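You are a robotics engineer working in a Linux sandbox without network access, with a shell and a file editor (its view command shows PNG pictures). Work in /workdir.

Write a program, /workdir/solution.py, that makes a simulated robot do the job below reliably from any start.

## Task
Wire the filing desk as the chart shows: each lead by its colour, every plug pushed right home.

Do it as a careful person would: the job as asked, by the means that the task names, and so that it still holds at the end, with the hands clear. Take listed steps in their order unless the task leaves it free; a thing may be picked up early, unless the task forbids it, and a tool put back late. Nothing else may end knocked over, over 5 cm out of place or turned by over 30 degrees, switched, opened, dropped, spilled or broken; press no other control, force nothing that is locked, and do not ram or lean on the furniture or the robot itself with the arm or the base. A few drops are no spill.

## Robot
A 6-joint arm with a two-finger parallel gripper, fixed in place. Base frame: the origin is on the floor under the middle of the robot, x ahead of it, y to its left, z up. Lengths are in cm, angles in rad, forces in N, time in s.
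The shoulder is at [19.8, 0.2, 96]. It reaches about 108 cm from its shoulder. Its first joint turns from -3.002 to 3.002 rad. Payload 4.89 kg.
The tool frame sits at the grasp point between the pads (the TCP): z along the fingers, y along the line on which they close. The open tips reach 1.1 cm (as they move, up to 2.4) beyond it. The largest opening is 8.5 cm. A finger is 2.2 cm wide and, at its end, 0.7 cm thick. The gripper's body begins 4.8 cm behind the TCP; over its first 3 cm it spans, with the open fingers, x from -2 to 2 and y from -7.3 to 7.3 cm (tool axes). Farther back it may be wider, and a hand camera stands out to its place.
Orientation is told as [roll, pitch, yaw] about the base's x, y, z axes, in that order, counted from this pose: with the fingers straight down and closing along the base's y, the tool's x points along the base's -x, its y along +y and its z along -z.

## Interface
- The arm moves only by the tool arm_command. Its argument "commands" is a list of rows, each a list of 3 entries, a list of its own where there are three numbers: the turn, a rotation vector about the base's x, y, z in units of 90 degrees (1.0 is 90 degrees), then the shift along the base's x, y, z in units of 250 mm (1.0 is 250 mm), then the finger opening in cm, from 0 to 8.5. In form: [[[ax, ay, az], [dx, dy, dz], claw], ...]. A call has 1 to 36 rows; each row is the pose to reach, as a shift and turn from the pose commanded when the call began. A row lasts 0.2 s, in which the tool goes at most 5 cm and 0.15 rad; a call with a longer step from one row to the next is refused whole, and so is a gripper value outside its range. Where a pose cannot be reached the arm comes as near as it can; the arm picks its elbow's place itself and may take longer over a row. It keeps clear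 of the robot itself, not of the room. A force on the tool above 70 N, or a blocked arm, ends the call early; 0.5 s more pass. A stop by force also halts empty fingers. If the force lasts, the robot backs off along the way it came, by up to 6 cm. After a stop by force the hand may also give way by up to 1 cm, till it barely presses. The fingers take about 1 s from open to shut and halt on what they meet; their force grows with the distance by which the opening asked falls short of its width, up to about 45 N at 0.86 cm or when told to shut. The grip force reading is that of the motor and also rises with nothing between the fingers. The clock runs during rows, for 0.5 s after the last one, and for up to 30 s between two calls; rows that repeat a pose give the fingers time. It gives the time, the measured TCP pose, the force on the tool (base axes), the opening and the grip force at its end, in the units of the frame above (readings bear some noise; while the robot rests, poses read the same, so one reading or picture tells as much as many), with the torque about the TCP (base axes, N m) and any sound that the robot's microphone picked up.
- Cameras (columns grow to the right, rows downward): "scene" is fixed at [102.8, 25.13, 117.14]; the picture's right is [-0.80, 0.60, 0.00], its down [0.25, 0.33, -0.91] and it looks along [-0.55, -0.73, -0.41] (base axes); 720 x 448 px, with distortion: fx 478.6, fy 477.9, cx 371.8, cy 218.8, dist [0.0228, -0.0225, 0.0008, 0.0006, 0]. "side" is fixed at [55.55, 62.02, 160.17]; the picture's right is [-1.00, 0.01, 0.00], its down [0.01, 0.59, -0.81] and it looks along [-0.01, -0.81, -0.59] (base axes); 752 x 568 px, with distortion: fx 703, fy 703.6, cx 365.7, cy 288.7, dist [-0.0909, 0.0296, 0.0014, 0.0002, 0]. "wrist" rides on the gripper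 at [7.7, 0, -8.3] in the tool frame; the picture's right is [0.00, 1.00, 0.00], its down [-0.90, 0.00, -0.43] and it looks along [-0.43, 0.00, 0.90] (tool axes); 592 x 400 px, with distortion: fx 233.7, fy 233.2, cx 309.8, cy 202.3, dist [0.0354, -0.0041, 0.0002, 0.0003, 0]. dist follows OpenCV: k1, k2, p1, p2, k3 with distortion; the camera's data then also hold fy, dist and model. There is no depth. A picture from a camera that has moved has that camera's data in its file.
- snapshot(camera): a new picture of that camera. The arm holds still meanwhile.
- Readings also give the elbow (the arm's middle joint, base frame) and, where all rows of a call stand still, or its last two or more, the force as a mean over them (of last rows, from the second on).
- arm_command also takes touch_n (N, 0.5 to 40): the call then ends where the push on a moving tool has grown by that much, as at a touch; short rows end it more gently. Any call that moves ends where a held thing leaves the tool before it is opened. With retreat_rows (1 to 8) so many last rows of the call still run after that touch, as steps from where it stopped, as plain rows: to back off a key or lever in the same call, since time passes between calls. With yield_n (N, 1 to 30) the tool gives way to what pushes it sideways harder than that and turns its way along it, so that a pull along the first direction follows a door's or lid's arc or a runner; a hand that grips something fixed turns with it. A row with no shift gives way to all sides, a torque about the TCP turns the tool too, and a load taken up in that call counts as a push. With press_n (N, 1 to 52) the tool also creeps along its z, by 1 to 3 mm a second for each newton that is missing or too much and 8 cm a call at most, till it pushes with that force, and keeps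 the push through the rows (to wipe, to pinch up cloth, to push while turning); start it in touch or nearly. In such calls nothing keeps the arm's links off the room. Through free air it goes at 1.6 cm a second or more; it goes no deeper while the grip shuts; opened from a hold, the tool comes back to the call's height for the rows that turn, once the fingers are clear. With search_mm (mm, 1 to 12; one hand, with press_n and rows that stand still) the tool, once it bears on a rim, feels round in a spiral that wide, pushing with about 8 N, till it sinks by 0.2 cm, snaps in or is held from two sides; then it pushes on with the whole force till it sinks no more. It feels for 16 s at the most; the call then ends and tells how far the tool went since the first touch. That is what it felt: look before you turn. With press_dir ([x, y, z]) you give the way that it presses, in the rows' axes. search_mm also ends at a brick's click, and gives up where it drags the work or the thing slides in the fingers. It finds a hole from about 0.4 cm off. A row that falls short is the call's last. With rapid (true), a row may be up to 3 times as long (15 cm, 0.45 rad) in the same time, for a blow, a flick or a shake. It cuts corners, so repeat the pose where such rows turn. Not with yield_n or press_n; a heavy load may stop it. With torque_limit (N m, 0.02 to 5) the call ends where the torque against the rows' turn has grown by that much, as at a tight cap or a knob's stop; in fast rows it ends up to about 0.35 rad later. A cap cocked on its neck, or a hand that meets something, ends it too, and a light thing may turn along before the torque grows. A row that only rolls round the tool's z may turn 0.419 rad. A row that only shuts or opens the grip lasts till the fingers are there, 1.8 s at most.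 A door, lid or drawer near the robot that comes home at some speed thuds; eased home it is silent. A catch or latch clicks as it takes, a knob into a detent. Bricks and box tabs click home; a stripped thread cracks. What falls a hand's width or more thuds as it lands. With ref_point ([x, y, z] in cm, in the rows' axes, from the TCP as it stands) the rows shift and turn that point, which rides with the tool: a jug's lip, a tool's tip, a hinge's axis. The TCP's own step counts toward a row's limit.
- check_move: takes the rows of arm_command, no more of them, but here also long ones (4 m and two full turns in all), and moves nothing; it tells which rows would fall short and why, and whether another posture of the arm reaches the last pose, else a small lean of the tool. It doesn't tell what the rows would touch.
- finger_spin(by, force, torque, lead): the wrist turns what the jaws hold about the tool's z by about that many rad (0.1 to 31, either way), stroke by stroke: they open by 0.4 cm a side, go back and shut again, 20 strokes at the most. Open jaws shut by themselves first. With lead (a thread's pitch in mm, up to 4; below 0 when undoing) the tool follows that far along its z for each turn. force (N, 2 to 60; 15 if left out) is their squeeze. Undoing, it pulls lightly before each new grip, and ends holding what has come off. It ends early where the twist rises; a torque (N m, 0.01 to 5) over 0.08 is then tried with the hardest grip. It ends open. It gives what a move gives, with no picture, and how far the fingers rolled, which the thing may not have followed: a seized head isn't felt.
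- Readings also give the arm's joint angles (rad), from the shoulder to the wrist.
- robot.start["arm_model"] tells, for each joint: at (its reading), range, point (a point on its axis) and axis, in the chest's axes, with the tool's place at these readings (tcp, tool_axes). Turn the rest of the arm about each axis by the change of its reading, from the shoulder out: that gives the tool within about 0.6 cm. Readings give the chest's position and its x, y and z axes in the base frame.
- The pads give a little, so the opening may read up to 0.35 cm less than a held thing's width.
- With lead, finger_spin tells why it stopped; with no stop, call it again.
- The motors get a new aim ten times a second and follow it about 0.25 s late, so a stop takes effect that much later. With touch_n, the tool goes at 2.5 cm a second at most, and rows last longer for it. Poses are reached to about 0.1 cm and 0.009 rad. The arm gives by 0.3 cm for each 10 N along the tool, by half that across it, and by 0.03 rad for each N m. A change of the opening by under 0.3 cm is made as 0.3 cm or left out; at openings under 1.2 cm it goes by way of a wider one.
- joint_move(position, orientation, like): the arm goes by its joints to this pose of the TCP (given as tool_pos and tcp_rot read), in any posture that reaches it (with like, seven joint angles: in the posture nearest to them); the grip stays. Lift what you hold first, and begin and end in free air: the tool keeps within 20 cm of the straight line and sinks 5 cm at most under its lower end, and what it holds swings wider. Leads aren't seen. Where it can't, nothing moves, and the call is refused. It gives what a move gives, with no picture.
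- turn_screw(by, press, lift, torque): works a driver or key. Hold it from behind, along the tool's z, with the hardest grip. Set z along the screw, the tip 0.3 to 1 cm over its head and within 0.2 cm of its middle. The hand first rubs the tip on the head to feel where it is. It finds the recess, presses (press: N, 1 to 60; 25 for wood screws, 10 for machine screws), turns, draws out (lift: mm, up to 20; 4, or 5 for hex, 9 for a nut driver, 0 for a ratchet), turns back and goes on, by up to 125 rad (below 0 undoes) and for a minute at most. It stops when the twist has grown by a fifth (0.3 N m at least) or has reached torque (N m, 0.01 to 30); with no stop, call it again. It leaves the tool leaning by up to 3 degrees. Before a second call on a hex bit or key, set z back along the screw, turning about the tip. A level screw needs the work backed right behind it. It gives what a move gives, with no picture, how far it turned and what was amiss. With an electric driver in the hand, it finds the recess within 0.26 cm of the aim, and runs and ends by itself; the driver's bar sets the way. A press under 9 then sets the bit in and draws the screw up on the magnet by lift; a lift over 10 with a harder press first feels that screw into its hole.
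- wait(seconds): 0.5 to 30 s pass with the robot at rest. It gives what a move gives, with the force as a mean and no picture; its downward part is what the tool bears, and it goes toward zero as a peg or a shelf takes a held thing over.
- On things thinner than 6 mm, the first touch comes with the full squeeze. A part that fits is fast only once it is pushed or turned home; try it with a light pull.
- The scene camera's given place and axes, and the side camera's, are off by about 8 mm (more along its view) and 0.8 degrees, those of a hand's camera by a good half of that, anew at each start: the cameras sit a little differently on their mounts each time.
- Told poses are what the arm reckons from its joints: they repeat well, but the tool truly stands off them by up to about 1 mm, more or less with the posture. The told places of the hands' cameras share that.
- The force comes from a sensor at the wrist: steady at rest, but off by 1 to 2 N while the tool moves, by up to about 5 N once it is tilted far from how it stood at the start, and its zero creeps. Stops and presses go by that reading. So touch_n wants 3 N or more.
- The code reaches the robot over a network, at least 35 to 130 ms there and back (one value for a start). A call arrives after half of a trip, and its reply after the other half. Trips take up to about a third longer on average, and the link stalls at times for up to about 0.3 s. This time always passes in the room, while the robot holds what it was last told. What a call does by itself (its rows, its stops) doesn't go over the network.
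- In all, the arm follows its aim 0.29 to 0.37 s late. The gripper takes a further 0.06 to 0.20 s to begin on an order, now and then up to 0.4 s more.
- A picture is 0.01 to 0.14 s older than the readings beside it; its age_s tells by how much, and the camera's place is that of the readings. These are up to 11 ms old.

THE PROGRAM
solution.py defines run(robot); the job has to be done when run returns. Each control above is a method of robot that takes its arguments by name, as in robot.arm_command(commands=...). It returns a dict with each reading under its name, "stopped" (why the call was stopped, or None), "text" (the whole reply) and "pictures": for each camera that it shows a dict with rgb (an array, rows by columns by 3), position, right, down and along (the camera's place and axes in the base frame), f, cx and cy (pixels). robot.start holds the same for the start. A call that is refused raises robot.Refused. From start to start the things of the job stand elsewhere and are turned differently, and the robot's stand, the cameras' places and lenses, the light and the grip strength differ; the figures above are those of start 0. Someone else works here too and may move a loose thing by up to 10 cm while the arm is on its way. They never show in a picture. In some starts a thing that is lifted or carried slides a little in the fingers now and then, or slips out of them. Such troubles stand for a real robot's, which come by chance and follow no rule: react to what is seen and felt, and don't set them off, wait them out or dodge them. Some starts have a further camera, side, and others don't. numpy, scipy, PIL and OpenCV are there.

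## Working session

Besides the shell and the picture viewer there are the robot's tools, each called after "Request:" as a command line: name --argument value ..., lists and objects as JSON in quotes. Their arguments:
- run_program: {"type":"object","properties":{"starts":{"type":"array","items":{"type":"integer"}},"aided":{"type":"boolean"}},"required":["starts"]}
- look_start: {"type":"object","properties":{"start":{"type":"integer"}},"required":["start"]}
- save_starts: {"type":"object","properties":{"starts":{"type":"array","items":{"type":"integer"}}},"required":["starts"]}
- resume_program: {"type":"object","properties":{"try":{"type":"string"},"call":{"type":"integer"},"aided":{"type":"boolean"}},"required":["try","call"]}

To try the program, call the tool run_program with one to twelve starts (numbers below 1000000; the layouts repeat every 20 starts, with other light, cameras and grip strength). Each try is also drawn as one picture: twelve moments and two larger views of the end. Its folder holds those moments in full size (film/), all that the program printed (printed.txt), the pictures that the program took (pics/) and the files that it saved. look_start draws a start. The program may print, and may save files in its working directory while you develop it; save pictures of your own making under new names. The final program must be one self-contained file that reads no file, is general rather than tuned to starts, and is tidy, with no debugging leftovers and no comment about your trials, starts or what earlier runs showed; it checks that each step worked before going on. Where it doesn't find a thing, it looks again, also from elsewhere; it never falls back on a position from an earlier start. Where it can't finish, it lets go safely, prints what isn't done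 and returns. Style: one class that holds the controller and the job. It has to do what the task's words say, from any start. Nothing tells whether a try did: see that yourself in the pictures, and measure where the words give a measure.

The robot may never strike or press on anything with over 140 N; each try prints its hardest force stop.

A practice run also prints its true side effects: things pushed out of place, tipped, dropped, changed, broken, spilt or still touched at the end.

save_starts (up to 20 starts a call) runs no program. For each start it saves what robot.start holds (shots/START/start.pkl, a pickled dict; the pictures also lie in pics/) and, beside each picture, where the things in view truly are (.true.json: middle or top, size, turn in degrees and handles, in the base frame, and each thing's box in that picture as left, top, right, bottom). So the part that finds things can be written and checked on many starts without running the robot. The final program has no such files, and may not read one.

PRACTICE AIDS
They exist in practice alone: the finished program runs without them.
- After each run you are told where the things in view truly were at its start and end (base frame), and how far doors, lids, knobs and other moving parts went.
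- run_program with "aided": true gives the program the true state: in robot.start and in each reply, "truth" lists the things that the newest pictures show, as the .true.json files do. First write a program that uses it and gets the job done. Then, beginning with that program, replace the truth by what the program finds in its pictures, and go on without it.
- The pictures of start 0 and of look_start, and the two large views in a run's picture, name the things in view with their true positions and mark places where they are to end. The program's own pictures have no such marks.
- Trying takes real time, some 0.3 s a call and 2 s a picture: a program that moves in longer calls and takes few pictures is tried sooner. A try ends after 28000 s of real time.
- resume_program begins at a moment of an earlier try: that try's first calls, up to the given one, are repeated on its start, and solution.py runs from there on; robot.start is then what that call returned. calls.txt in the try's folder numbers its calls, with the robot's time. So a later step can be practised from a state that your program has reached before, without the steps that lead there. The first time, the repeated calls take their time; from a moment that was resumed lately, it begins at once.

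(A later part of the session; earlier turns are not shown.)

Request:
run_program --starts '[150,154,146,151,161,147]'

```text
start 150: the program ran to its end; ended at 1121 s after 798 calls; force stops 0; side effects: none; picture: runs/020_start150/film.png
truly, at the start (base frame, cm): green lead middle [16.0, 64.0, 72.7]; green plug middle [21.3, 72.7, 73.0], turned -44.0 degrees; green plug middle [24.8, 67.1, 73.0], turned -47.0 degrees; purple lead middle [16.8, 77.9, 72.8]; purple plug middle [20.4, 86.3, 73.0], turned -39.0 degrees; purple plug middle [24.3, 83.1, 73.0], turned -39.0 degrees; white lead middle [26.9, 60.8, 72.8]; white plug middle [33.9, 67.1, 73.0], turned -61.0 degrees; white plug middle [36.1, 62.3, 73.0], turned -65.0 degrees; yellow lead middle [56.6, 31.6, 72.7]; yellow plug middle [59.8, 45.4, 73.1], turned -52.0 degrees; yellow plug middle [70.9, 31.2, 73.1], turned -52.0 degrees; red lead middle [44.0, 46.3, 72.8]; red plug middle [50.6, 52.6, 73.1], turned -60.0 degrees; red plug middle [53.1, 48.2, 73.1], turned -61.0 degrees; black lead middle [35.4, 52.0, 72.8]
truly, at the end (base frame, cm): green lead middle [28.6, 71.7, 75.2]; green plug middle [26.3, 84.4, 76.3], turned -45.0 degrees; green plug middle [41.0, 69.6, 76.3], turned -46.0 degrees; purple lead middle [28.9, 69.6, 74.5]; purple plug middle [32.3, 78.4, 76.3], turned -45.0 degrees; purple plug middle [37.6, 73.0, 76.3], turned -45.0 degrees; white lead middle [44.5, 55.0, 74.9]; white plug middle [44.4, 66.2, 76.3], turned -45.0 degrees; white plug middle [56.2, 54.5, 76.3], turned -45.0 degrees; yellow lead middle [57.4, 41.9, 74.5]; yellow plug middle [51.4, 59.5, 76.3], turned -44.0 degrees; yellow plug middle [74.8, 36.1, 76.3], turned -46.0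 degrees; red lead middle [59.2, 40.2, 74.6]; red plug middle [59.9, 50.8, 76.3], turned -45.0 degrees; red plug middle [70.3, 40.4, 76.3], turned -45.0 degrees; black lead middle [50.6, 49.0, 74.8]

start 154: the program ran to its end; ended at 1742 s after 1229 calls; force stops 0; side effects: none; picture: runs/020_start154/film.png
truly, at the start (base frame, cm): green lead middle [46.1, 44.8, 72.7]; green plug middle [54.8, 49.2, 73.0], turned -83.0 degrees; green plug middle [55.6, 42.7, 73.0], turned -83.0 degrees; purple lead middle [48.7, 60.5, 72.8]; purple plug middle [56.0, 66.1, 73.0], turned -69.0 degrees; purple plug middle [57.8, 61.4, 73.0], turned -69.0 degrees; white lead middle [59.6, 47.8, 73.1]; white plug middle [67.0, 51.3, 73.0], turned -85.0 degrees; white plug middle [67.4, 45.8, 73.0], turned -86.0 degrees; yellow lead middle [53.3, -1.2, 72.7]; yellow plug middle [63.4, 8.4, 73.1], turned -85.0 degrees; yellow plug middle [65.1, -9.5, 73.1], turned -84.0 degrees; red lead middle [56.1, 19.1, 72.8]; red plug middle [65.1, 21.4, 73.1], turned -92.0 degrees; red plug middle [64.9, 16.2, 73.1], turned -92.0 degrees; black lead middle [48.3, 29.2, 72.7]
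truly, at the end (base frame, cm): green lead middle [60.9, 50.8, 75.2]; green plug middle [68.2, 61.1, 76.3], turned -89.0 degrees; green plug middle [68.2, 40.2, 76.3], turned -90.0 degrees; purple lead middle [59.7, 48.5, 74.5]; purple plug middle [68.2, 52.6, 76.3], turned -90.0 degrees; purple plug middle [68.2, 45.0, 76.3], turned -90.0 degrees; white lead middle [61.1, 26.8, 74.6]; white plug middle [68.2, 35.4, 76.3], turned -90.0 degrees; white plug middle [68.2, 18.8, 76.3], turned -90.0 degrees; yellow lead middle [60.4, 9.4, 75.0]; yellow plug middle [68.4, 25.8, 76.3], turned -89.0 degrees; yellow plug middle [68.4, -7.4, 76.3], turned -90.0 degrees; red lead middle [60.4, 7.1, 74.7]; red plug middle [68.2, 13.6, 76.3], turned -90.0 degrees; red plug middle [68.3, -1.2, 76.3], turned -90.0 degrees; black lead middle [60.5, 18.3, 74.5]

start 146: the program ran to its end; ended at 2008 s after 1519 calls; force stops 0; side effects: none; picture: runs/020_start146/film.png
truly, at the start (base frame, cm): green lead middle [28.9, 65.9, 72.8]; green plug middle [31.5, 75.3, 73.0], turned -35.0 degrees; green plug middle [36.8, 71.6, 73.0], turned -35.0 degrees; purple lead middle [19.6, 79.9, 72.8]; purple plug middle [27.7, 84.4, 73.0], turned -77.0 degrees; purple plug middle [28.8, 79.5, 73.0], turned -77.0 degrees; white lead middle [35.2, 59.5, 72.8]; white plug middle [40.6, 67.2, 73.0], turned -52.0 degrees; white plug middle [43.9, 62.8, 73.0], turned -52.0 degrees; yellow lead middle [65.4, 28.3, 72.8]; yellow plug middle [63.1, 42.3, 73.1], turned -29.0 degrees; yellow plug middle [78.7, 33.4, 73.2], turned -32.0 degrees; red lead middle [57.0, 43.9, 72.8]; red plug middle [58.4, 53.1, 73.1], turned -25.0 degrees; red plug middle [63.1, 50.9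, 73.1], turned -25.0 degrees; black lead middle [46.8, 51.7, 72.8]
truly, at the end (base frame, cm): green lead middle [35.6, 71.8, 75.0]; green plug middle [33.3, 84.4, 76.3], turned -45.0 degrees; green plug middle [48.1, 69.6, 76.3], turned -45.0 degrees; purple lead middle [36.3, 69.4, 74.6]; purple plug middle [39.3, 78.4, 76.3], turned -45.0 degrees; purple plug middle [44.7, 73.0, 76.3], turned -45.0 degrees; white lead middle [51.8, 54.7, 74.9]; white plug middle [51.5, 66.2, 76.3], turned -45.0 degrees; white plug middle [63.2, 54.5, 76.3], turned -45.0 degrees; yellow lead middle [64.7, 42.5, 74.0]; yellow plug middle [58.4, 59.6, 76.3], turned -45.0 degrees; yellow plug middle [81.9, 36.1, 76.3], turned -45.0 degrees; red lead middle [66.6, 39.9, 74.3]; red plug middle [66.9, 50.8, 76.3], turned -44.0 degrees; red plug middle [77.4, 40.4, 76.3], turned -46.0 degrees; black lead middle [57.6, 49.1, 74.7]

start 151: the program ran to its end; ended at 1696 s after 1149 calls; force stops 0; side effects: none; picture: runs/020_start151/film.png
truly, at the start (base frame, cm): green lead middle [28.6, 67.1, 73.2]; green plug middle [36.9, 72.1, 73.0], turned -80.0 degrees; green plug middle [38.0, 65.7, 73.0], turned -80.0 degrees; purple lead middle [23.7, 58.1, 72.8]; purple plug middle [27.2, 66.6, 73.0], turned -38.0 degrees; purple plug middle [31.1, 63.5, 73.0], turned -38.0 degrees; white lead middle [37.5, 55.7, 72.8]; white plug middle [42.8, 63.4, 73.0], turned -52.0 degrees; white plug middle [46.2, 59.0, 73.0], turned -52.0 degrees; yellow lead middle [64.8, 21.1, 72.7]; yellow plug middle [64.7, 35.3, 73.1], turned -39.0 degrees; yellow plug middle [78.8, 24.1, 73.1], turned -39.0 degrees; red lead middle [56.6, 34.1, 72.8]; red plug middle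 [57.4, 43.4, 73.1], turned -21.0 degrees; red plug middle [62.3, 41.5, 73.1], turned -21.0 degrees; black lead middle [47.1, 43.6, 72.8]
truly, at the end (base frame, cm): green lead middle [35.6, 64.8, 74.9]; green plug middle [33.3, 77.3, 76.3], turned -45.0 degrees; green plug middle [48.1, 62.5, 76.3], turned -46.0 degrees; purple lead middle [36.1, 62.4, 74.9]; purple plug middle [39.3, 71.3, 76.3], turned -45.0 degrees; purple plug middle [44.7, 65.9, 76.3], turned -45.0 degrees; white lead middle [51.9, 47.6, 74.8]; white plug middle [51.5, 59.2, 76.3], turned -45.0 degrees; white plug middle [63.2, 47.4, 76.3], turned -45.0 degrees; yellow lead middle [64.7, 35.3, 74.5]; yellow plug middle [58.4, 52.5, 76.3], turned -44.0 degrees; yellow plug middle [81.9, 29.0, 76.3], turned -46.0 degrees; red lead middle [66.2, 33.8, 74.6]; red plug middle [66.9, 43.8, 76.3], turned -45.0 degrees; red plug middle [77.4, 33.3, 76.3], turned -45.0 degrees; black lead middle [57.6, 42.1, 74.6]

start 161: the program ran to its end; ended at 1086 s after 810 calls; force stops 0; side effects: none; picture: runs/020_start161/film.png
truly, at the start (base frame, cm): green lead middle [37.4, 43.8, 72.9]; green plug middle [40.0, 53.2, 73.0], turned -35.0 degrees; green plug middle [45.4, 49.4, 73.1], turned -35.0 degrees; purple lead middle [39.6, 57.2, 72.8]; purple plug middle [45.3, 64.1, 73.0], turned -49.0 degrees; purple plug middle [48.5, 60.3, 73.0], turned -49.0 degrees; white lead middle [45.0, 48.1, 72.8]; white plug middle [50.0, 56.1, 73.0], turned -49.0 degrees; white plug middle [53.6, 51.9, 73.0], turned -49.0 degrees; yellow lead middle [71.1, 18.5, 72.7]; yellow plug middle [74.7, 32.3, 73.1], turned -53.0 degrees; yellow plug middle [85.4, 17.8, 73.1], turned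 -53.0 degrees; red lead middle [44.3, 35.5, 72.9]; red plug middle [51.9, 40.8, 73.1], turned -72.0 degrees; red plug middle [53.6, 35.8, 73.1], turned -71.0 degrees; black lead middle [51.8, 38.3, 72.8]
truly, at the end (base frame, cm): green lead middle [42.5, 57.8, 75.0]; green plug middle [40.4, 70.2, 76.3], turned -44.0 degrees; green plug middle [55.1, 55.5, 76.3], turned -46.0 degrees; purple lead middle [42.4, 56.3, 74.4]; purple plug middle [46.4, 64.2, 76.2], turned -45.0 degrees; purple plug middle [51.8, 58.9, 76.3], turned -45.0 degrees; white lead middle [58.9, 40.6, 74.8]; white plug middle [58.6, 52.1, 76.3], turned -45.0 degrees; white plug middle [70.3, 40.3, 76.3], turned -45.0 degrees; yellow lead middle [71.9, 28.4, 74.0]; yellow plug middle [65.5, 45.4, 76.3], turned -45.0 degrees; yellow plug middle [89.0, 21.9, 76.3], turned -45.0 degrees; red lead middle [73.5, 25.8, 74.7]; red plug middle [74.0, 36.7, 76.3], turned -45.0 degrees; red plug middle [84.5, 26.2, 76.3], turned -45.0 degrees; black lead middle [64.9, 35.0, 74.3]

start 147: the program ran to its end; ended at 1310 s after 898 calls; force stops 0; side effects: none; picture: runs/020_start147/film.png
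truly, at the start (base frame, cm): green lead middle [22.6, 62.5, 72.9]; green plug middle [31.7, 66.5, 73.1], turned -83.0 degrees; green plug middle [31.7, 60.1, 73.0], turned -82.0 degrees; purple lead middle [21.0, 67.6, 72.8]; purple plug middle [22.2, 76.8, 73.0], turned -21.0 degrees; purple plug middle [26.6, 74.8, 73.0], turned -24.0 degrees; white lead middle [36.9, 55.3, 72.8]; white plug middle [43.1, 62.4, 73.0], turned -58.0 degrees; white plug middle [46.0, 57.7, 73.0], turned -58.0 degrees; yellow lead middle [57.3, 22.7, 72.7]; yellow plug middle [62.4, 36.0, 73.1], turned -60.0 degrees; yellow plug middle [71.4, 20.4, 73.1], turned -60.0 degrees; red lead middle [49.4, 35.3, 72.9]; red plug middle [55.2, 42.6, 73.1], turned -55.0 degrees; red plug middle [58.2, 38.4, 73.1], turned -54.0 degrees; black lead middle [48.5, 43.2, 72.8]
truly, at the end (base frame, cm): green lead middle [35.5, 64.7, 75.1]; green plug middle [33.3, 77.3, 76.3], turned -45.0 degrees; green plug middle [48.1, 62.6, 76.3], turned -47.0 degrees; purple lead middle [36.0, 62.5, 74.5]; purple plug middle [39.3, 71.3, 76.3], turned -45.0 degrees; purple plug middle [44.7, 65.9, 76.3], turned -45.0 degrees; white lead middle [52.0, 47.6, 74.4]; white plug middle [51.5, 59.1, 76.3], turned -45.0 degrees; white plug middle [63.2, 47.4, 76.2], turned -45.0 degrees; yellow lead middle [64.6, 35.5, 74.3]; yellow plug middle [58.4, 52.5, 76.3], turned -45.0 degrees; yellow plug middle [81.9, 29.0, 76.3], turned -46.0 degrees; red lead middle [66.8, 32.7, 74.5]; red plug middle [66.9, 43.8, 76.3], turned -45.0 degrees; red plug middle [77.4, 33.3, 76.3], turned -45.0 degrees; black lead middle [57.3, 42.7, 74.9]
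```

```bash
cd /workdir && ls && ls dev src && wc -l src/*.py && python3 dev/lg.py 020_start146 | head -150
```

```text
dev
pics
runs
shots
solution.py
src
src_v1
start0
view
dev:
ba1.py
build.py
c1.py
cl.py
common.py
devtools.py
ed.py
head.py
lg.py
reg.py
res.py
sock.py
t1.py
tab.py
v1.py
v10.py
v11.py
v2.py
v3.py
v4.py
v5.py
v6.py
v7.py
v8.py
v9.py
w1.py
w2.py
x_h.py
x_p.py
x_s1.py
x_shove.py
x_stress.py
x_stress2.py
x_survey.py
x_t.py

src:
00_head.py
10_camera.py
20_motion.py
30_row.py
40_plugs.py
50_find.py
60_hands.py
70_job.py
   80 src/00_head.py
   55 src/10_camera.py
  120 src/20_motion.py
  217 src/30_row.py
  212 src/40_plugs.py
  118 src/50_find.py
  240 src/60_hands.py
  158 src/70_job.py
 1200 total
== 020_start146
  ok: red
 87.2 c76 close red 0.7 [45.97 -8.28 0.66 0.87 -0.05 -0.01]
 100.4 c85 gripped red 1.2 plug in 0.0 [46.42 -8.67 0.38] 2.4
 116.1 c94 push 0 0 [-0.03 -0.01 0.01] [-1.8 -3.4 0.2] [-0.03 0.6 0.01] [-0.6 -11.9 1.2] -0.2 [-0.6 -11.9 1.2] False
 124.5 c102 push 0 -0.17 [-0.04 0.06 0.1 ] [-2.5 -4.1 3. ] [-0.03 0.57 0.11] [-2.5 -11.9 3.8] -0.23 [-2.5 -11.9 3.8] False
 132.9 c110 push 0 0.17 [-0.04 0.03 -0.15] [0.6 -3.2 -2.3] [-0.04 0.6 -0.1 ] [-1. -12.2 -1.4] -0.2 [-1. -12.2 -1.4] False
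 141.7 c118 push 0.17 0 [-0.16 0.05 -0. ] [-4.2 -3.9 0.8] [-0.18 0.64 0.02] [-4.9 -11.9 3.2] -0.16 [-4.9 -11.9 3.2] False
 143.2 c119 mv 4 [47.67 -3.7 5.86] F [-0.4 0.4 0.1] w 1.2 40.2 pop!
 150.1 c126 push -0.17 0 [0.11 0.07 -0.01] [3.5 -4.2 1. ] [0.12 0.61 0.02] [2.7 -11.7 1.3] -0.19 [2.7 -11.7 1.3] False
 157.6 c130 lay down red 47.0 -8.0 2.6
 174.1 c141 close red 0.69 [46.87 -8.16 0.75 0.71 -0.13 -0.01]
 185.5 c148 gripped red 1.2 plug in 0.0 [47.26 -8.61 0.51] 2.4
 202.3 c158 push 0 0 [-0.05 0.03 0.04] [-2.7 -4.1 3.7] [-0.03 0.3 0.07] [-3. -16.3 5.6] -0.25 [-3.2 -20.1 6.1] False
 207.8 c163 push 0 -0.17 [-0.02 -0.16 -0.04] [-0.2 -4. 1.1] [-0.01 -0.16 -0.02] [-0.6 -16.2 4.2] -0.96 [-0.6 -16.2 4.2] False
 219.5 c174 push 0 0.17 [-0.02 0.04 -0.04] [-1.8 -4. 1.1] [-0.03 0.27 -0.02] [-2.7 -17.7 3.3] -0.24 [-2.7 -37.8 4.1] False
 230.2 c184 push 0.17 0 [0.02 -0.1 0.01] [-0.8 -3.7 0.7] [-0.19 0.25 0.2 ] [-3.7 -16.3 7.1] -0.23 [-3.7 -35.6 8.5] False
 241.0 c194 push -0.17 0 [0.13 0.13 0.16] [2.6 -3.6 3.3] [0.11 0.32 0.16] [2. -18.1 6.9] -0.22 [1.9 -31.1 7. ] False
 248.6 c198 lay down red 47.5 -5.5 2.6
 264.9 c209 close red 0.68 [47.61 -5.5 0.65 0.25 -0.05 -0. ]
 277.1 c218 gripped red 1.2 plug in 0.0 [47.76 -6.08 0.38] 2.4
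 290.9 c227 push 0 0 [-0.05 0.14 0.04] [-2.3 -5.3 1.1] [-0.03 0.56 0.06] [-2. -12.2 1.4] -0.24 [-2. -12.2 1.4] False
 298.4 c234 push 0 -0.17 [0.01 -0.03 0.04] [-0.4 -3.7 1.6] [-0.02 0.64 0.15] [-1.6 -12.3 5.4] -0.16 [-1.6 -12.3 5.4] False
 307.7 c243 push 0 0.17 [-0.02 0.12 -0.17] [-1.8 -5. -1.9] [-0.04 0.63 -0.13] [-1.6 -12.2 -0.9] -0.17 [-1.6 -12.2 -0.9] False
 316.3 c251 push 0.17 0 [-0.19 0.06 -0.01] [-3.5 -3.3 0.9] [-0.17 0.65 -0. ] [-4.7 -12.3 1.7] -0.15 [-4.7 -12.3 1.7] False
 324.7 c259 push -0.17 0 [0.1 0.05 -0. ] [1.7 -3.1 1.4] [0.13 0.63 0. ] [1.8 -11.5 2. ] -0.17 [1.8 -11.5 2. ] False
 332.1 c263 lay down red 47.5 -5.5 2.6
 343.7 c267 PLUG red slip printer POWER False
  ok: red
 387.3 c303 review line modem NET 0.11 [-0.25 1.98 0.12] (none)
 387.3 c303 review line modem POWER 0.12 [0.13 2.01 -0.03] (none)
 389.2 c306 review power unit A 0.31 [0.14 2.06 -0.02]
 389.2 c306 review power unit B 0.2 [0.15 2.07 -0.04]
 391.1 c309 review slip printer DATA 0.31 [0.15 1.99 -0.05]
 392.9 c312 review filing computer PRINT 0.31 [0.15 1.99 -0.05]
 392.9 c312 review filing computer POWER 0.3 [0.14 2.06 -0.04]
 392.9 c312 review filing computer NET 0.12 [0.14 2.02 -0.03] (none)
 394.8 c315 review filing computer BACKUP 0.12 [0.13 1.99 -0.03] (none)
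 394.8 c315 review filing computer SIGN 0.12 [0.14 2. -0.03] (none)
 396.5 c318 review signing unit DATA 0.12 [0.13 1.99 -0.04] (none)
 396.5 c318 review backup drive DATA 0.12 [0.14 2. -0.03] (none)
 412.4 c334 close yellow 0.53 [51.04 -10. 0.62 0.28 -0. 0.01]
 419.3 c337 pinched 0.28 0.46 [52.75 -15.96 0.16] 0.25
 429.7 c340 PLUG yellow filing computer NET False
  ok: yellow
 489.2 c385 close yellow 0.69 [67.22 -2.72 0.65 -0.53 -0. -0.03]
 501.4 c393 gripped yellow 1.52 plug in 0.0 [66.92 -3.24 0.38] 2.7
 519.0 c406 push 0 0 [-0.02 0.28 0.01] [-0.2 -4.2 1.2] [-0.01 0.86 0.01] [-3.3 -17.7 4.5] -0.06 [-3.2 -15.6 4.1] False
 519.9 c407 STUCK line modem NET
 524.9 c409 PLUG yellow line modem NET False
 543.3 c430 close yellow 0.63 [68.57 -1.29 3.74 -0.01 0.01 -0.02]
 549.5 c434 gripped yellow 1.47 move 0.2 [68.56 -1.89 2.57] 2.7
 550.8 c435 WARN released [68.5 -2.2 5. ] 1.47 stopped in row 4: the force on the tool changed by as much as was asked; the commanded pose n
 557.2 c438 PLUG yellow line modem NET False
 573.8 c457 close yellow 0.59 [35.34 -1.41 3.79 0.02 0.05 -0.04]
 587.2 c466 pinched 0.21 0.67 [41.39 -9.71 0.16] 1.09
 596.6 c470 PLUG yellow line modem NET False
 615.3 c485 review line modem POWER 0.12 [0.13 1.99 -0.03] (none)
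 617.0 c488 review power unit A 0.31 [0.14 2.06 -0.02]
 617.0 c488 review power unit B 0.2 [0.16 2.08 -0.04]
 618.9 c491 review slip printer DATA 0.31 [0.15 1.99 -0.05]
 620.7 c494 review filing computer PRINT 0.31 [0.15 1.99 -0.05]
 620.7 c494 review filing computer POWER 0.3 [0.14 2.06 -0.04]
 622.6 c497 review filing computer BACKUP 0.12 [0.13 2. -0.03] (none)
 622.6 c497 review filing computer SIGN 0.12 [0.14 2. -0.03] (none)
 624.4 c500 review signing unit DATA 0.12 [0.13 1.99 -0.04] (none)
 624.4 c500 review backup drive DATA 0.12 [0.14 2. -0.03] (none)
 639.3 c510 shove yellow line modem NET 0.0 [-3.3 -33.7 6.9] 0.85 True
 658.5 c523 shove yellow filing computer NET -0.01 [1.1 -34.6 8.2] 0.87 True
 681.1 c544 close orange 0.69 [70.64 -5.93 0.6 -1.23 -0. -0.01]
 689.8 c548 gripped orange 1.2 move 0.28 [71.16 -5.9 0.38] 2.1
 701.3 c552 lay down orange 60.1 -13.0 2.6
 718.9 c562 close orange 0.08 [60.82 -11.03 0.6 -1.69 0.01 0.13]
 732.5 c571 pinched 0.23 0.61 [60.18 -14.64 0.16] -1.14
 742.3 c574 PLUG orange power unit B False
 749.0 c583 close orange 0.47 [62.11 -8.65 1.59 1.21 -0.51 -0.29]
 756.1 c586 pinched 0.0 0.92 [64.09 -11. 2.38] -1.25
 761.8 c588 PLUG orange power unit B False
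 769.5 c597 close orange 0.54 [61.53 -8.47 1.16 1.31 -0.18 -0.13]
 782.6 c606 pinched 0.23 0.89 [61.51 -16.35 0.16] -1.01
 793.6 c609 PLUG orange power unit B False
  ok: orange
 846.1 c649 close orange 0.5 [61.34 -8.71 1.17 1.71 -0.32 -0.08]
 860.9 c662 gripped orange 1.68 move 3.73 [62.75 -8.52 0.52] 1.8
 860.9 c662 WARN released [63. -8.5 3.1] 1.68 None
 867.5 c664 PLUG orange power unit B False
 878.1 c676 review power unit A 0.31 [0.14 2.06 -0.02]
 878.1 c676 review power unit B 0.2 [0.16 2.08 -0.04]
 879.8 c679 review slip printer DATA 0.31 [0.15 1.99 -0.05]
 881.7 c682 review filing computer PRINT 0.31 [0.15 1.99 -0.05]
 881.7 c682 review filing computer POWER 0.3 [0.14 2.06 -0.04]
 883.5 c685 review filing computer BACKUP 0.12 [0.13 1.99 -0.03] (none)
 883.5 c685 review filing computer SIGN 0.12 [0.14 2. -0.03] (none)
 885.4 c688 review signing unit DATA 0.12 [0.13 1.99 -0.04] (none)
 885.4 c688 review backup drive DATA 0.12 [0.14 2. -0.03] (none)
 899.4 c699 shove yellow filing computer NET 0.0 [1. -34.8 7.3] 0.81 True
 922.9 c720 close purple 0.68 [0.24 -7.85 0.54 -0.54 -0. -0.01]
 934.3 c728 gripped purple 1.73 plug in 0.0 [-0.07 -8.36 0.38] 2.9
 958.3 c740 push 0 0 [-0.02 0.06 -0.01] [-1.2 -4.7 0. ] [-0.04 0.38 0.02] [-0.1 -17. 2.4] 0.07 [3.3 -33.7 5.5] True
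 964.2 c743 PLUG purple filing computer BACKUP True
 971.1 c754 close purple 0.7 [0.45 -7.74 0.63 0.84 -0.05 -0.02]
 983.5 c762 gripped purple 1.68 plug in 0.0 [0.9 -8.14 0.4 ] 2.9
 989.5 c764 DROP purple [2.9 -8.7 5.5]
 991.9 c766 WARN released [2.9 -9.7 7.7] 0.0 None
 996.2 c768 PLUG purple backup drive DATA False
1002.5 c778 close purple 0.69 [2.65 -6.77 0.79 0.71 -0.2 0.02]
1010.7 c782 gripped purple 1.68 move 0.22 [2.71 -6.85 0.38] 2.9
1019.6 c786 lay down purple 9.0 -11.0 2.6
1037.2 c797 close purple 0.7 [8.55 -10.02 0.61 0.73 -0.05 0. ]
1049.3 c805 gripped purple 1.68 plug in 0.08 [8.84 -10.57 0.38] 2.5999999999999996
1068.7 c817 push 0 0 [-0.03 0.06 0.01] [0.9 -5.7 0.3] [-0.07 0.36 0.05] [1.1 -17.9 4.1] -0.02 [4.7 -34.1 7.2] True
1074.6 c820 PLUG purple backup drive DATA True
  ok: green green
1187.2 c908 close black 0.54 [36.04 -4.64 0.58 0.13 -0. 0. ]
1193.6 c911 pinched 0.28 0.44 [36.81 -9.78 0.16] 0.15
1205.2 c914 PLUG black power unit A False
1213.9 c924 close black 0.66 [38.34 -14.04 0.58 -0.3 -0. -0.03]
1225.3 c932 gripped black 1.2 plug in 0.0 [38.17 -14.62 0.38] 2.4
1235.2 c934 DROP black [47.7 -8.5 5.5]
1238.0 c936 WARN released [47.7 -9.4 7.6] 0.0 None
1242.3 c938 PLUG black power unit A False
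1252.0 c951 close black 0.39 [48.36 -7.44 1.64 -0.49 0.06 -0.11]
1258.8 c954 pinched 0.32 0.48 [44.89 -14.29 0.16] -0.49
1270.4 c957 PLUG black power unit A False
1284.1 c972 close black 0.61 [30.13 -10.73 0.57 0.26 -0. -0. ]
1295.2 c979 gripped black 1.2 plug in 0.0 [30.28 -11.31 0.38] 2.4
1302.6 c981 DROP black [30.5 -5.1 5.5]
1305.4 c983 WARN released [30.5 -6. 7.7] 0.0 None
1309.7 c985 PLUG black filing computer POWER False
  ok: black
1355.7 c1025 review power unit A 0.31 [0.09 2.06 0. ]
1355.7 c1025 review power unit B 0.2 [0.16 2.08 -0.04]
1357.6 c1028 review slip printer DATA 0.31 [0.15 1.99 -0.05]
1359.3 c1031 review filing computer PRINT 0.31 [0.15 1.99 -0.05]
1376.3 c1053 close white 0.66 [22.79 -9.03 0.56 -0.13 0. 0.02]
1387.5 c1061 gripped white 1.68 plug in 0.0 [22.71 -9.62 0.38] 2.9
1411.6 c1072 push 0 0 [-0.01 0.08 -0. ] [-0.7 -3.7 0. ] [-0.02 0.84 0. ] [-1.3 -18.3 2.8] 0.04 [-0.7 -24.9 4.1] True
1417.5 c1075 PLUG white slip printer DATA True
  ok: white
1473.5 c1119 close orange 0.43 [61.04 -8.24 1.16 1.68 -0.3 0.37]
1486.6 c1131 pinched 0.21 3.5 [67.83 -5.62 2.07] -0.66
1495.7 c1135 PLUG orange power unit B False
1506.2 c1148 close orange 0.4 [61.06 -8.8 1.14 1.87 -0.39 0.32]
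1518.2 c1160 pinched 0.21 3.95 [66.93 -6.08 1.87] -0.94
1528.5 c1164 PLUG orange power unit B False
1541.2 c1178 close orange 0.4 [61.64 -7.58 1.2 1.72 -0.49 0.23]
1553.6 c1190 pinched 0.28 4.04 [65.94 -6.62 1.41] -1.12
1564.1 c1194 PLUG orange power unit B False
1571.9 c1204 close orange 0.39 [64.56 -10.17 1.64 2.2 -0.29 0.15]
1582.8 c1208 gripped orange 1.2 move 1.37 [63.71 -10.79 0.38] 1.8
```

```bash
cd /workdir && cat src/70_job.py && cat dev/x_stress2.py
```

```text
    # -------------------------------------------------------------------- the job

    def hindrance(self, colour, other):
        """How much wiring one lead gets in the way of a loose plug of another."""
        left, right = (SOCKETS[socket][0] for socket in CHART[colour])
        share = np.linspace(0, 1, 40)
        course = np.c_[left + (right - left) * (share - 0.1 * np.sin(2 * np.pi * share)), -1 - 11 * np.sin(np.pi * share) ** 0.8]
        lying = [self.plug_points(pose, (0, along, 0))[:2] for pose in self.loose[colour] for along in (2, -14)]

        def within(outline):
            hull = cv2.convexHull(np.array(outline, np.float32))
            return np.clip(1 + cv2.pointPolygonTest(hull, (float(other[0]), float(other[1])), True) / 2, 0, 1)

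        beneath = np.interp(np.linalg.norm(course - other[:2], axis=1).min(), (2, 4.5), (1, 0))
        dragged = 0.7 * within(lying + list(course)) + 1.5 * within(lying) if lying else 0
        return beneath * np.interp(other[1], (-14, -4), (1.5, 3.5)) + 0.7 * within(course) + dragged

    def next_lead(self, colours):
        """The lead to begin with, so that the wired leads cover as few loose plugs as can be."""
        cost = {(a, b): sum(self.hindrance(a, pose) for pose in self.loose[b]) for a, b in permutations(colours, 2)}
        order = min(permutations(colours), key=lambda order: sum(
            cost[a, b] for i, a in enumerate(order) for b in order[i + 1:]))
        self.note("order", order, [round(sum(cost[a, b] for b in order[i + 1:]), 1) for i, a in enumerate(order)])  # DEV
        return order[0]

    def next_plug(self, colour):
        """The loose plug to take and its socket: the one that goes ahead of the other, unless that keeps failing."""
        sockets, poses = self.open_sockets(colour), self.loose[colour]
        if len(sockets) == 1 or len(poses) == 1:
            return poses[0], min(sockets, key=lambda socket: abs(SOCKETS[socket][0] - poses[0][0]))
        poses = sorted(poses, key=lambda pose: self.plug_points(pose, (0, -3, 0))[0])
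        rightward = sum(SOCKETS[socket][0] - pose[0] for socket, pose in zip(sockets, poses)) > 0
        first = (rightward + self.goes[colour] // 3) % 2
        return poses[first], sockets[first]

    def study(self, colour, rough):
        """Looks closely at a plug, and along its cable if it is hard to get at: (pose, grip) or None."""
        self.tag = ("close", colour, rough, set(self.seated))  # DEV
        plans = self.examine(rough)
        likeness, pose = self.recognise(colour, rough, plans)
        if pose is None:
            return None
        body_cost = np.inf if likeness < 0.3 else 1.0 * (colour in self.snagged)
        self.snagged.discard(colour)
        while True:
            cable = self.trace_cable(colour, pose, plans)
            clutter = self.clutter(colour, pose, cable, plans)
            grip = self.choose_grip(colour, pose, cable, clutter, body_cost)
            if (grip and grip.cost < 0.6) or len(cable) < 12 or len(plans) > 3:
                return grip and (pose, grip)
            self.tag = ("far", colour, cable[-1], set(self.seated))  # DEV
            plans += self.examine(cable[-1])

    def work_on(self, colour, rough, socket):
        """One go at a plug; returns where it was laid down to be taken afresh, or None."""
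        found = self.study(colour, rough)
        if found is None:
            self.misses[colour].append(rough)
            return None
        pose, grip = found
        if grip.purpose == "pull":
            if not self.pull_out(grip):
                self.misses[colour].append(grip.tips)
            self.let_go(grip.opening)
            return None
        laid = None
        if self.pick(colour, pose, grip):
            outcome = self.insert(colour, socket) if grip.purpose == "plug in" else None
            if outcome in ("home", "part way"):
                self.let_go(self.plug_size(colour)[0] + 1.0)
                if outcome == "home" or self.shove_home(colour, socket):
                    self.seated.add(socket)
                return None
            laid = self.lay_down(colour, SOCKETS[socket][0]) if self.holds(colour) else None
        self.misses[colour].append(grip.tips)
        if laid is None:
            self.note("WARN released", self.pose()[0].round(1), self.reply["grip_width"], self.reply["stopped"])  # DEV
            if self.holds(colour):
                self.snagged.add(colour)
            self.release(self.plug_size(colour)[0] + 1.0)
        return laid

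    def wire_lead(self, colour):
        """Works on a lead till both of its plugs are home or a few goes are used up."""
        for _ in range(5):
            if not self.loose[colour]:
                return
            pose, socket = self.next_plug(colour)
            self.goes[colour] += 1
            others = [other[0] for other in self.loose[colour] if other is not pose]
            near = pose[0]
            for _ in range(3):
                near, pose = pose[0], self.work_on(colour, pose, socket)
                if pose is None:
                    break
            self.note("PLUG", colour, socket, socket in self.seated)  # DEV
            if not self.open_sockets(colour):
                return
            if socket in self.seated and others:
                near = np.clip(others[0], SOCKETS[socket][0] - 20, SOCKETS[socket][0] + 20)
            self.survey([colour], near)

    def review(self):
        """Looks at every socket, and pushes on each plug that does not clearly show as home."""
        self.sounds = ""
        colours = {socket: colour for colour, sockets in CHART.items() for socket in sockets}
        stations = np.arange(3.0, 72.0, 13.5)
        doubtful = []
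        for x in stations if self.pose()[0][0] < 38 else stations[::-1]:
            self.tag = ("review", set(self.seated))  # DEV
            plan = self.plan(self.look_down(x, -6.0), (x - 14, -14), (x + 14, 2), 0.08)
            for socket, (place, _) in SOCKETS.items():
                if stations[abs(stations - place).argmin()] != x:
                    continue
                home = np.array([place, HOME_Y, SOCKET_Z, 0, 0, 0])
                likeness, pose = self.fit_plug([plan], colours[socket], home, level=True)
                aside, deep, _, skew = (pose - home)[:4]
                there = likeness > 0.3 and abs(aside) < 0.4 and deep < 0.4 and abs(skew) < 0.25
                self.note("review", socket, round(likeness, 2), (pose - home)[[0, 1, 3]].round(2))  # DEV
                if not (there and -0.1 < deep < 0.15 and abs(skew) < 0.07) if socket in self.seated else there:
                    doubtful.append(socket)
        for socket in doubtful:
            self.seated.discard(socket)
            if self.shove_home(colours[socket], socket):
                self.seated.add(socket)

    def wire_desk(self):
        rounds = Counter()
        while colours := [colour for colour in CHART if self.open_sockets(colour) and rounds[colour] < 4]:
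            fewest = min(rounds[colour] for colour in colours)
            self.survey(colours)
            colour = self.next_lead([colour for colour in colours if rounds[colour] == fewest])
            rounds[colour] += 1
            self.wire_lead(colour)
            if "pop" in self.sounds or self.open_sockets(colour) or len(colours) == 1:
                self.review()

    def run(self, robot):
        self.connect(robot)
        self.seated, self.snagged, self.unseen, self.goes = set(), set(), Counter(), Counter()
        self.loose, self.misses = defaultdict(list), defaultdict(list)
        try:
            self.locate_row()
            try:
                self.wire_desk()
            finally:
                self.release(2.7)
                self.move((38.0, -12.0, 25.0), self.hand())
        except (GiveUp, robot.Refused) as reason:
            print("stopped:", reason)
        for colour in CHART:
            for socket in self.open_sockets(colour):
                print(f"not done: the {colour} lead is not home in {socket}")


def run(robot):
    DeskWirer().run(robot)
import random as _r
def _order(self,colours):
    if not hasattr(self,'_rng'): self._rng=_r.Random(round(self.row_pose[0]*1000))
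    return self._rng.choice(colours)
DeskWirer.next_lead=_order
_carry=DeskWirer.carry
def carry(self,colour,x,y):
    if self._rng.random()<0.15:
        now=self.held_middle(); s=self._rng.random()
        if _carry(self,colour,now[0]+s*(x-now[0]),self._rng.uniform(-10,-3.5)):
            self.note('DROP',colour,self.held_middle().round(1)); self.set_opening(3.0); self.set_opening(0.0)
        return False
    return _carry(self,colour,x,y)
DeskWirer.carry=carry
_ins=DeskWirer.insert; _bear=DeskWirer.bear; _sh=DeskWirer.shove_home; _done=set(); _failed=set()
def ins(self,colour,socket):
    k=SOCKETS[socket][1]; self._short=0.62*(not _done and self._rng.random()<0.4)
    r=_ins(self,colour,socket)
    if self._short and r=='part way': _done.add(socket); self.note('STUCK',socket)
    self._short=0
    return r
def bear(self,d,f,limit): return _bear(self,d,f,limit-getattr(self,'_short',0))
def sh(self,colour,socket):
    if socket in _done and socket not in _failed: _failed.add(socket); return False
    return _sh(self,colour,socket)
DeskWirer.insert=ins; DeskWirer.bear=bear; DeskWirer.shove_home=sh
```

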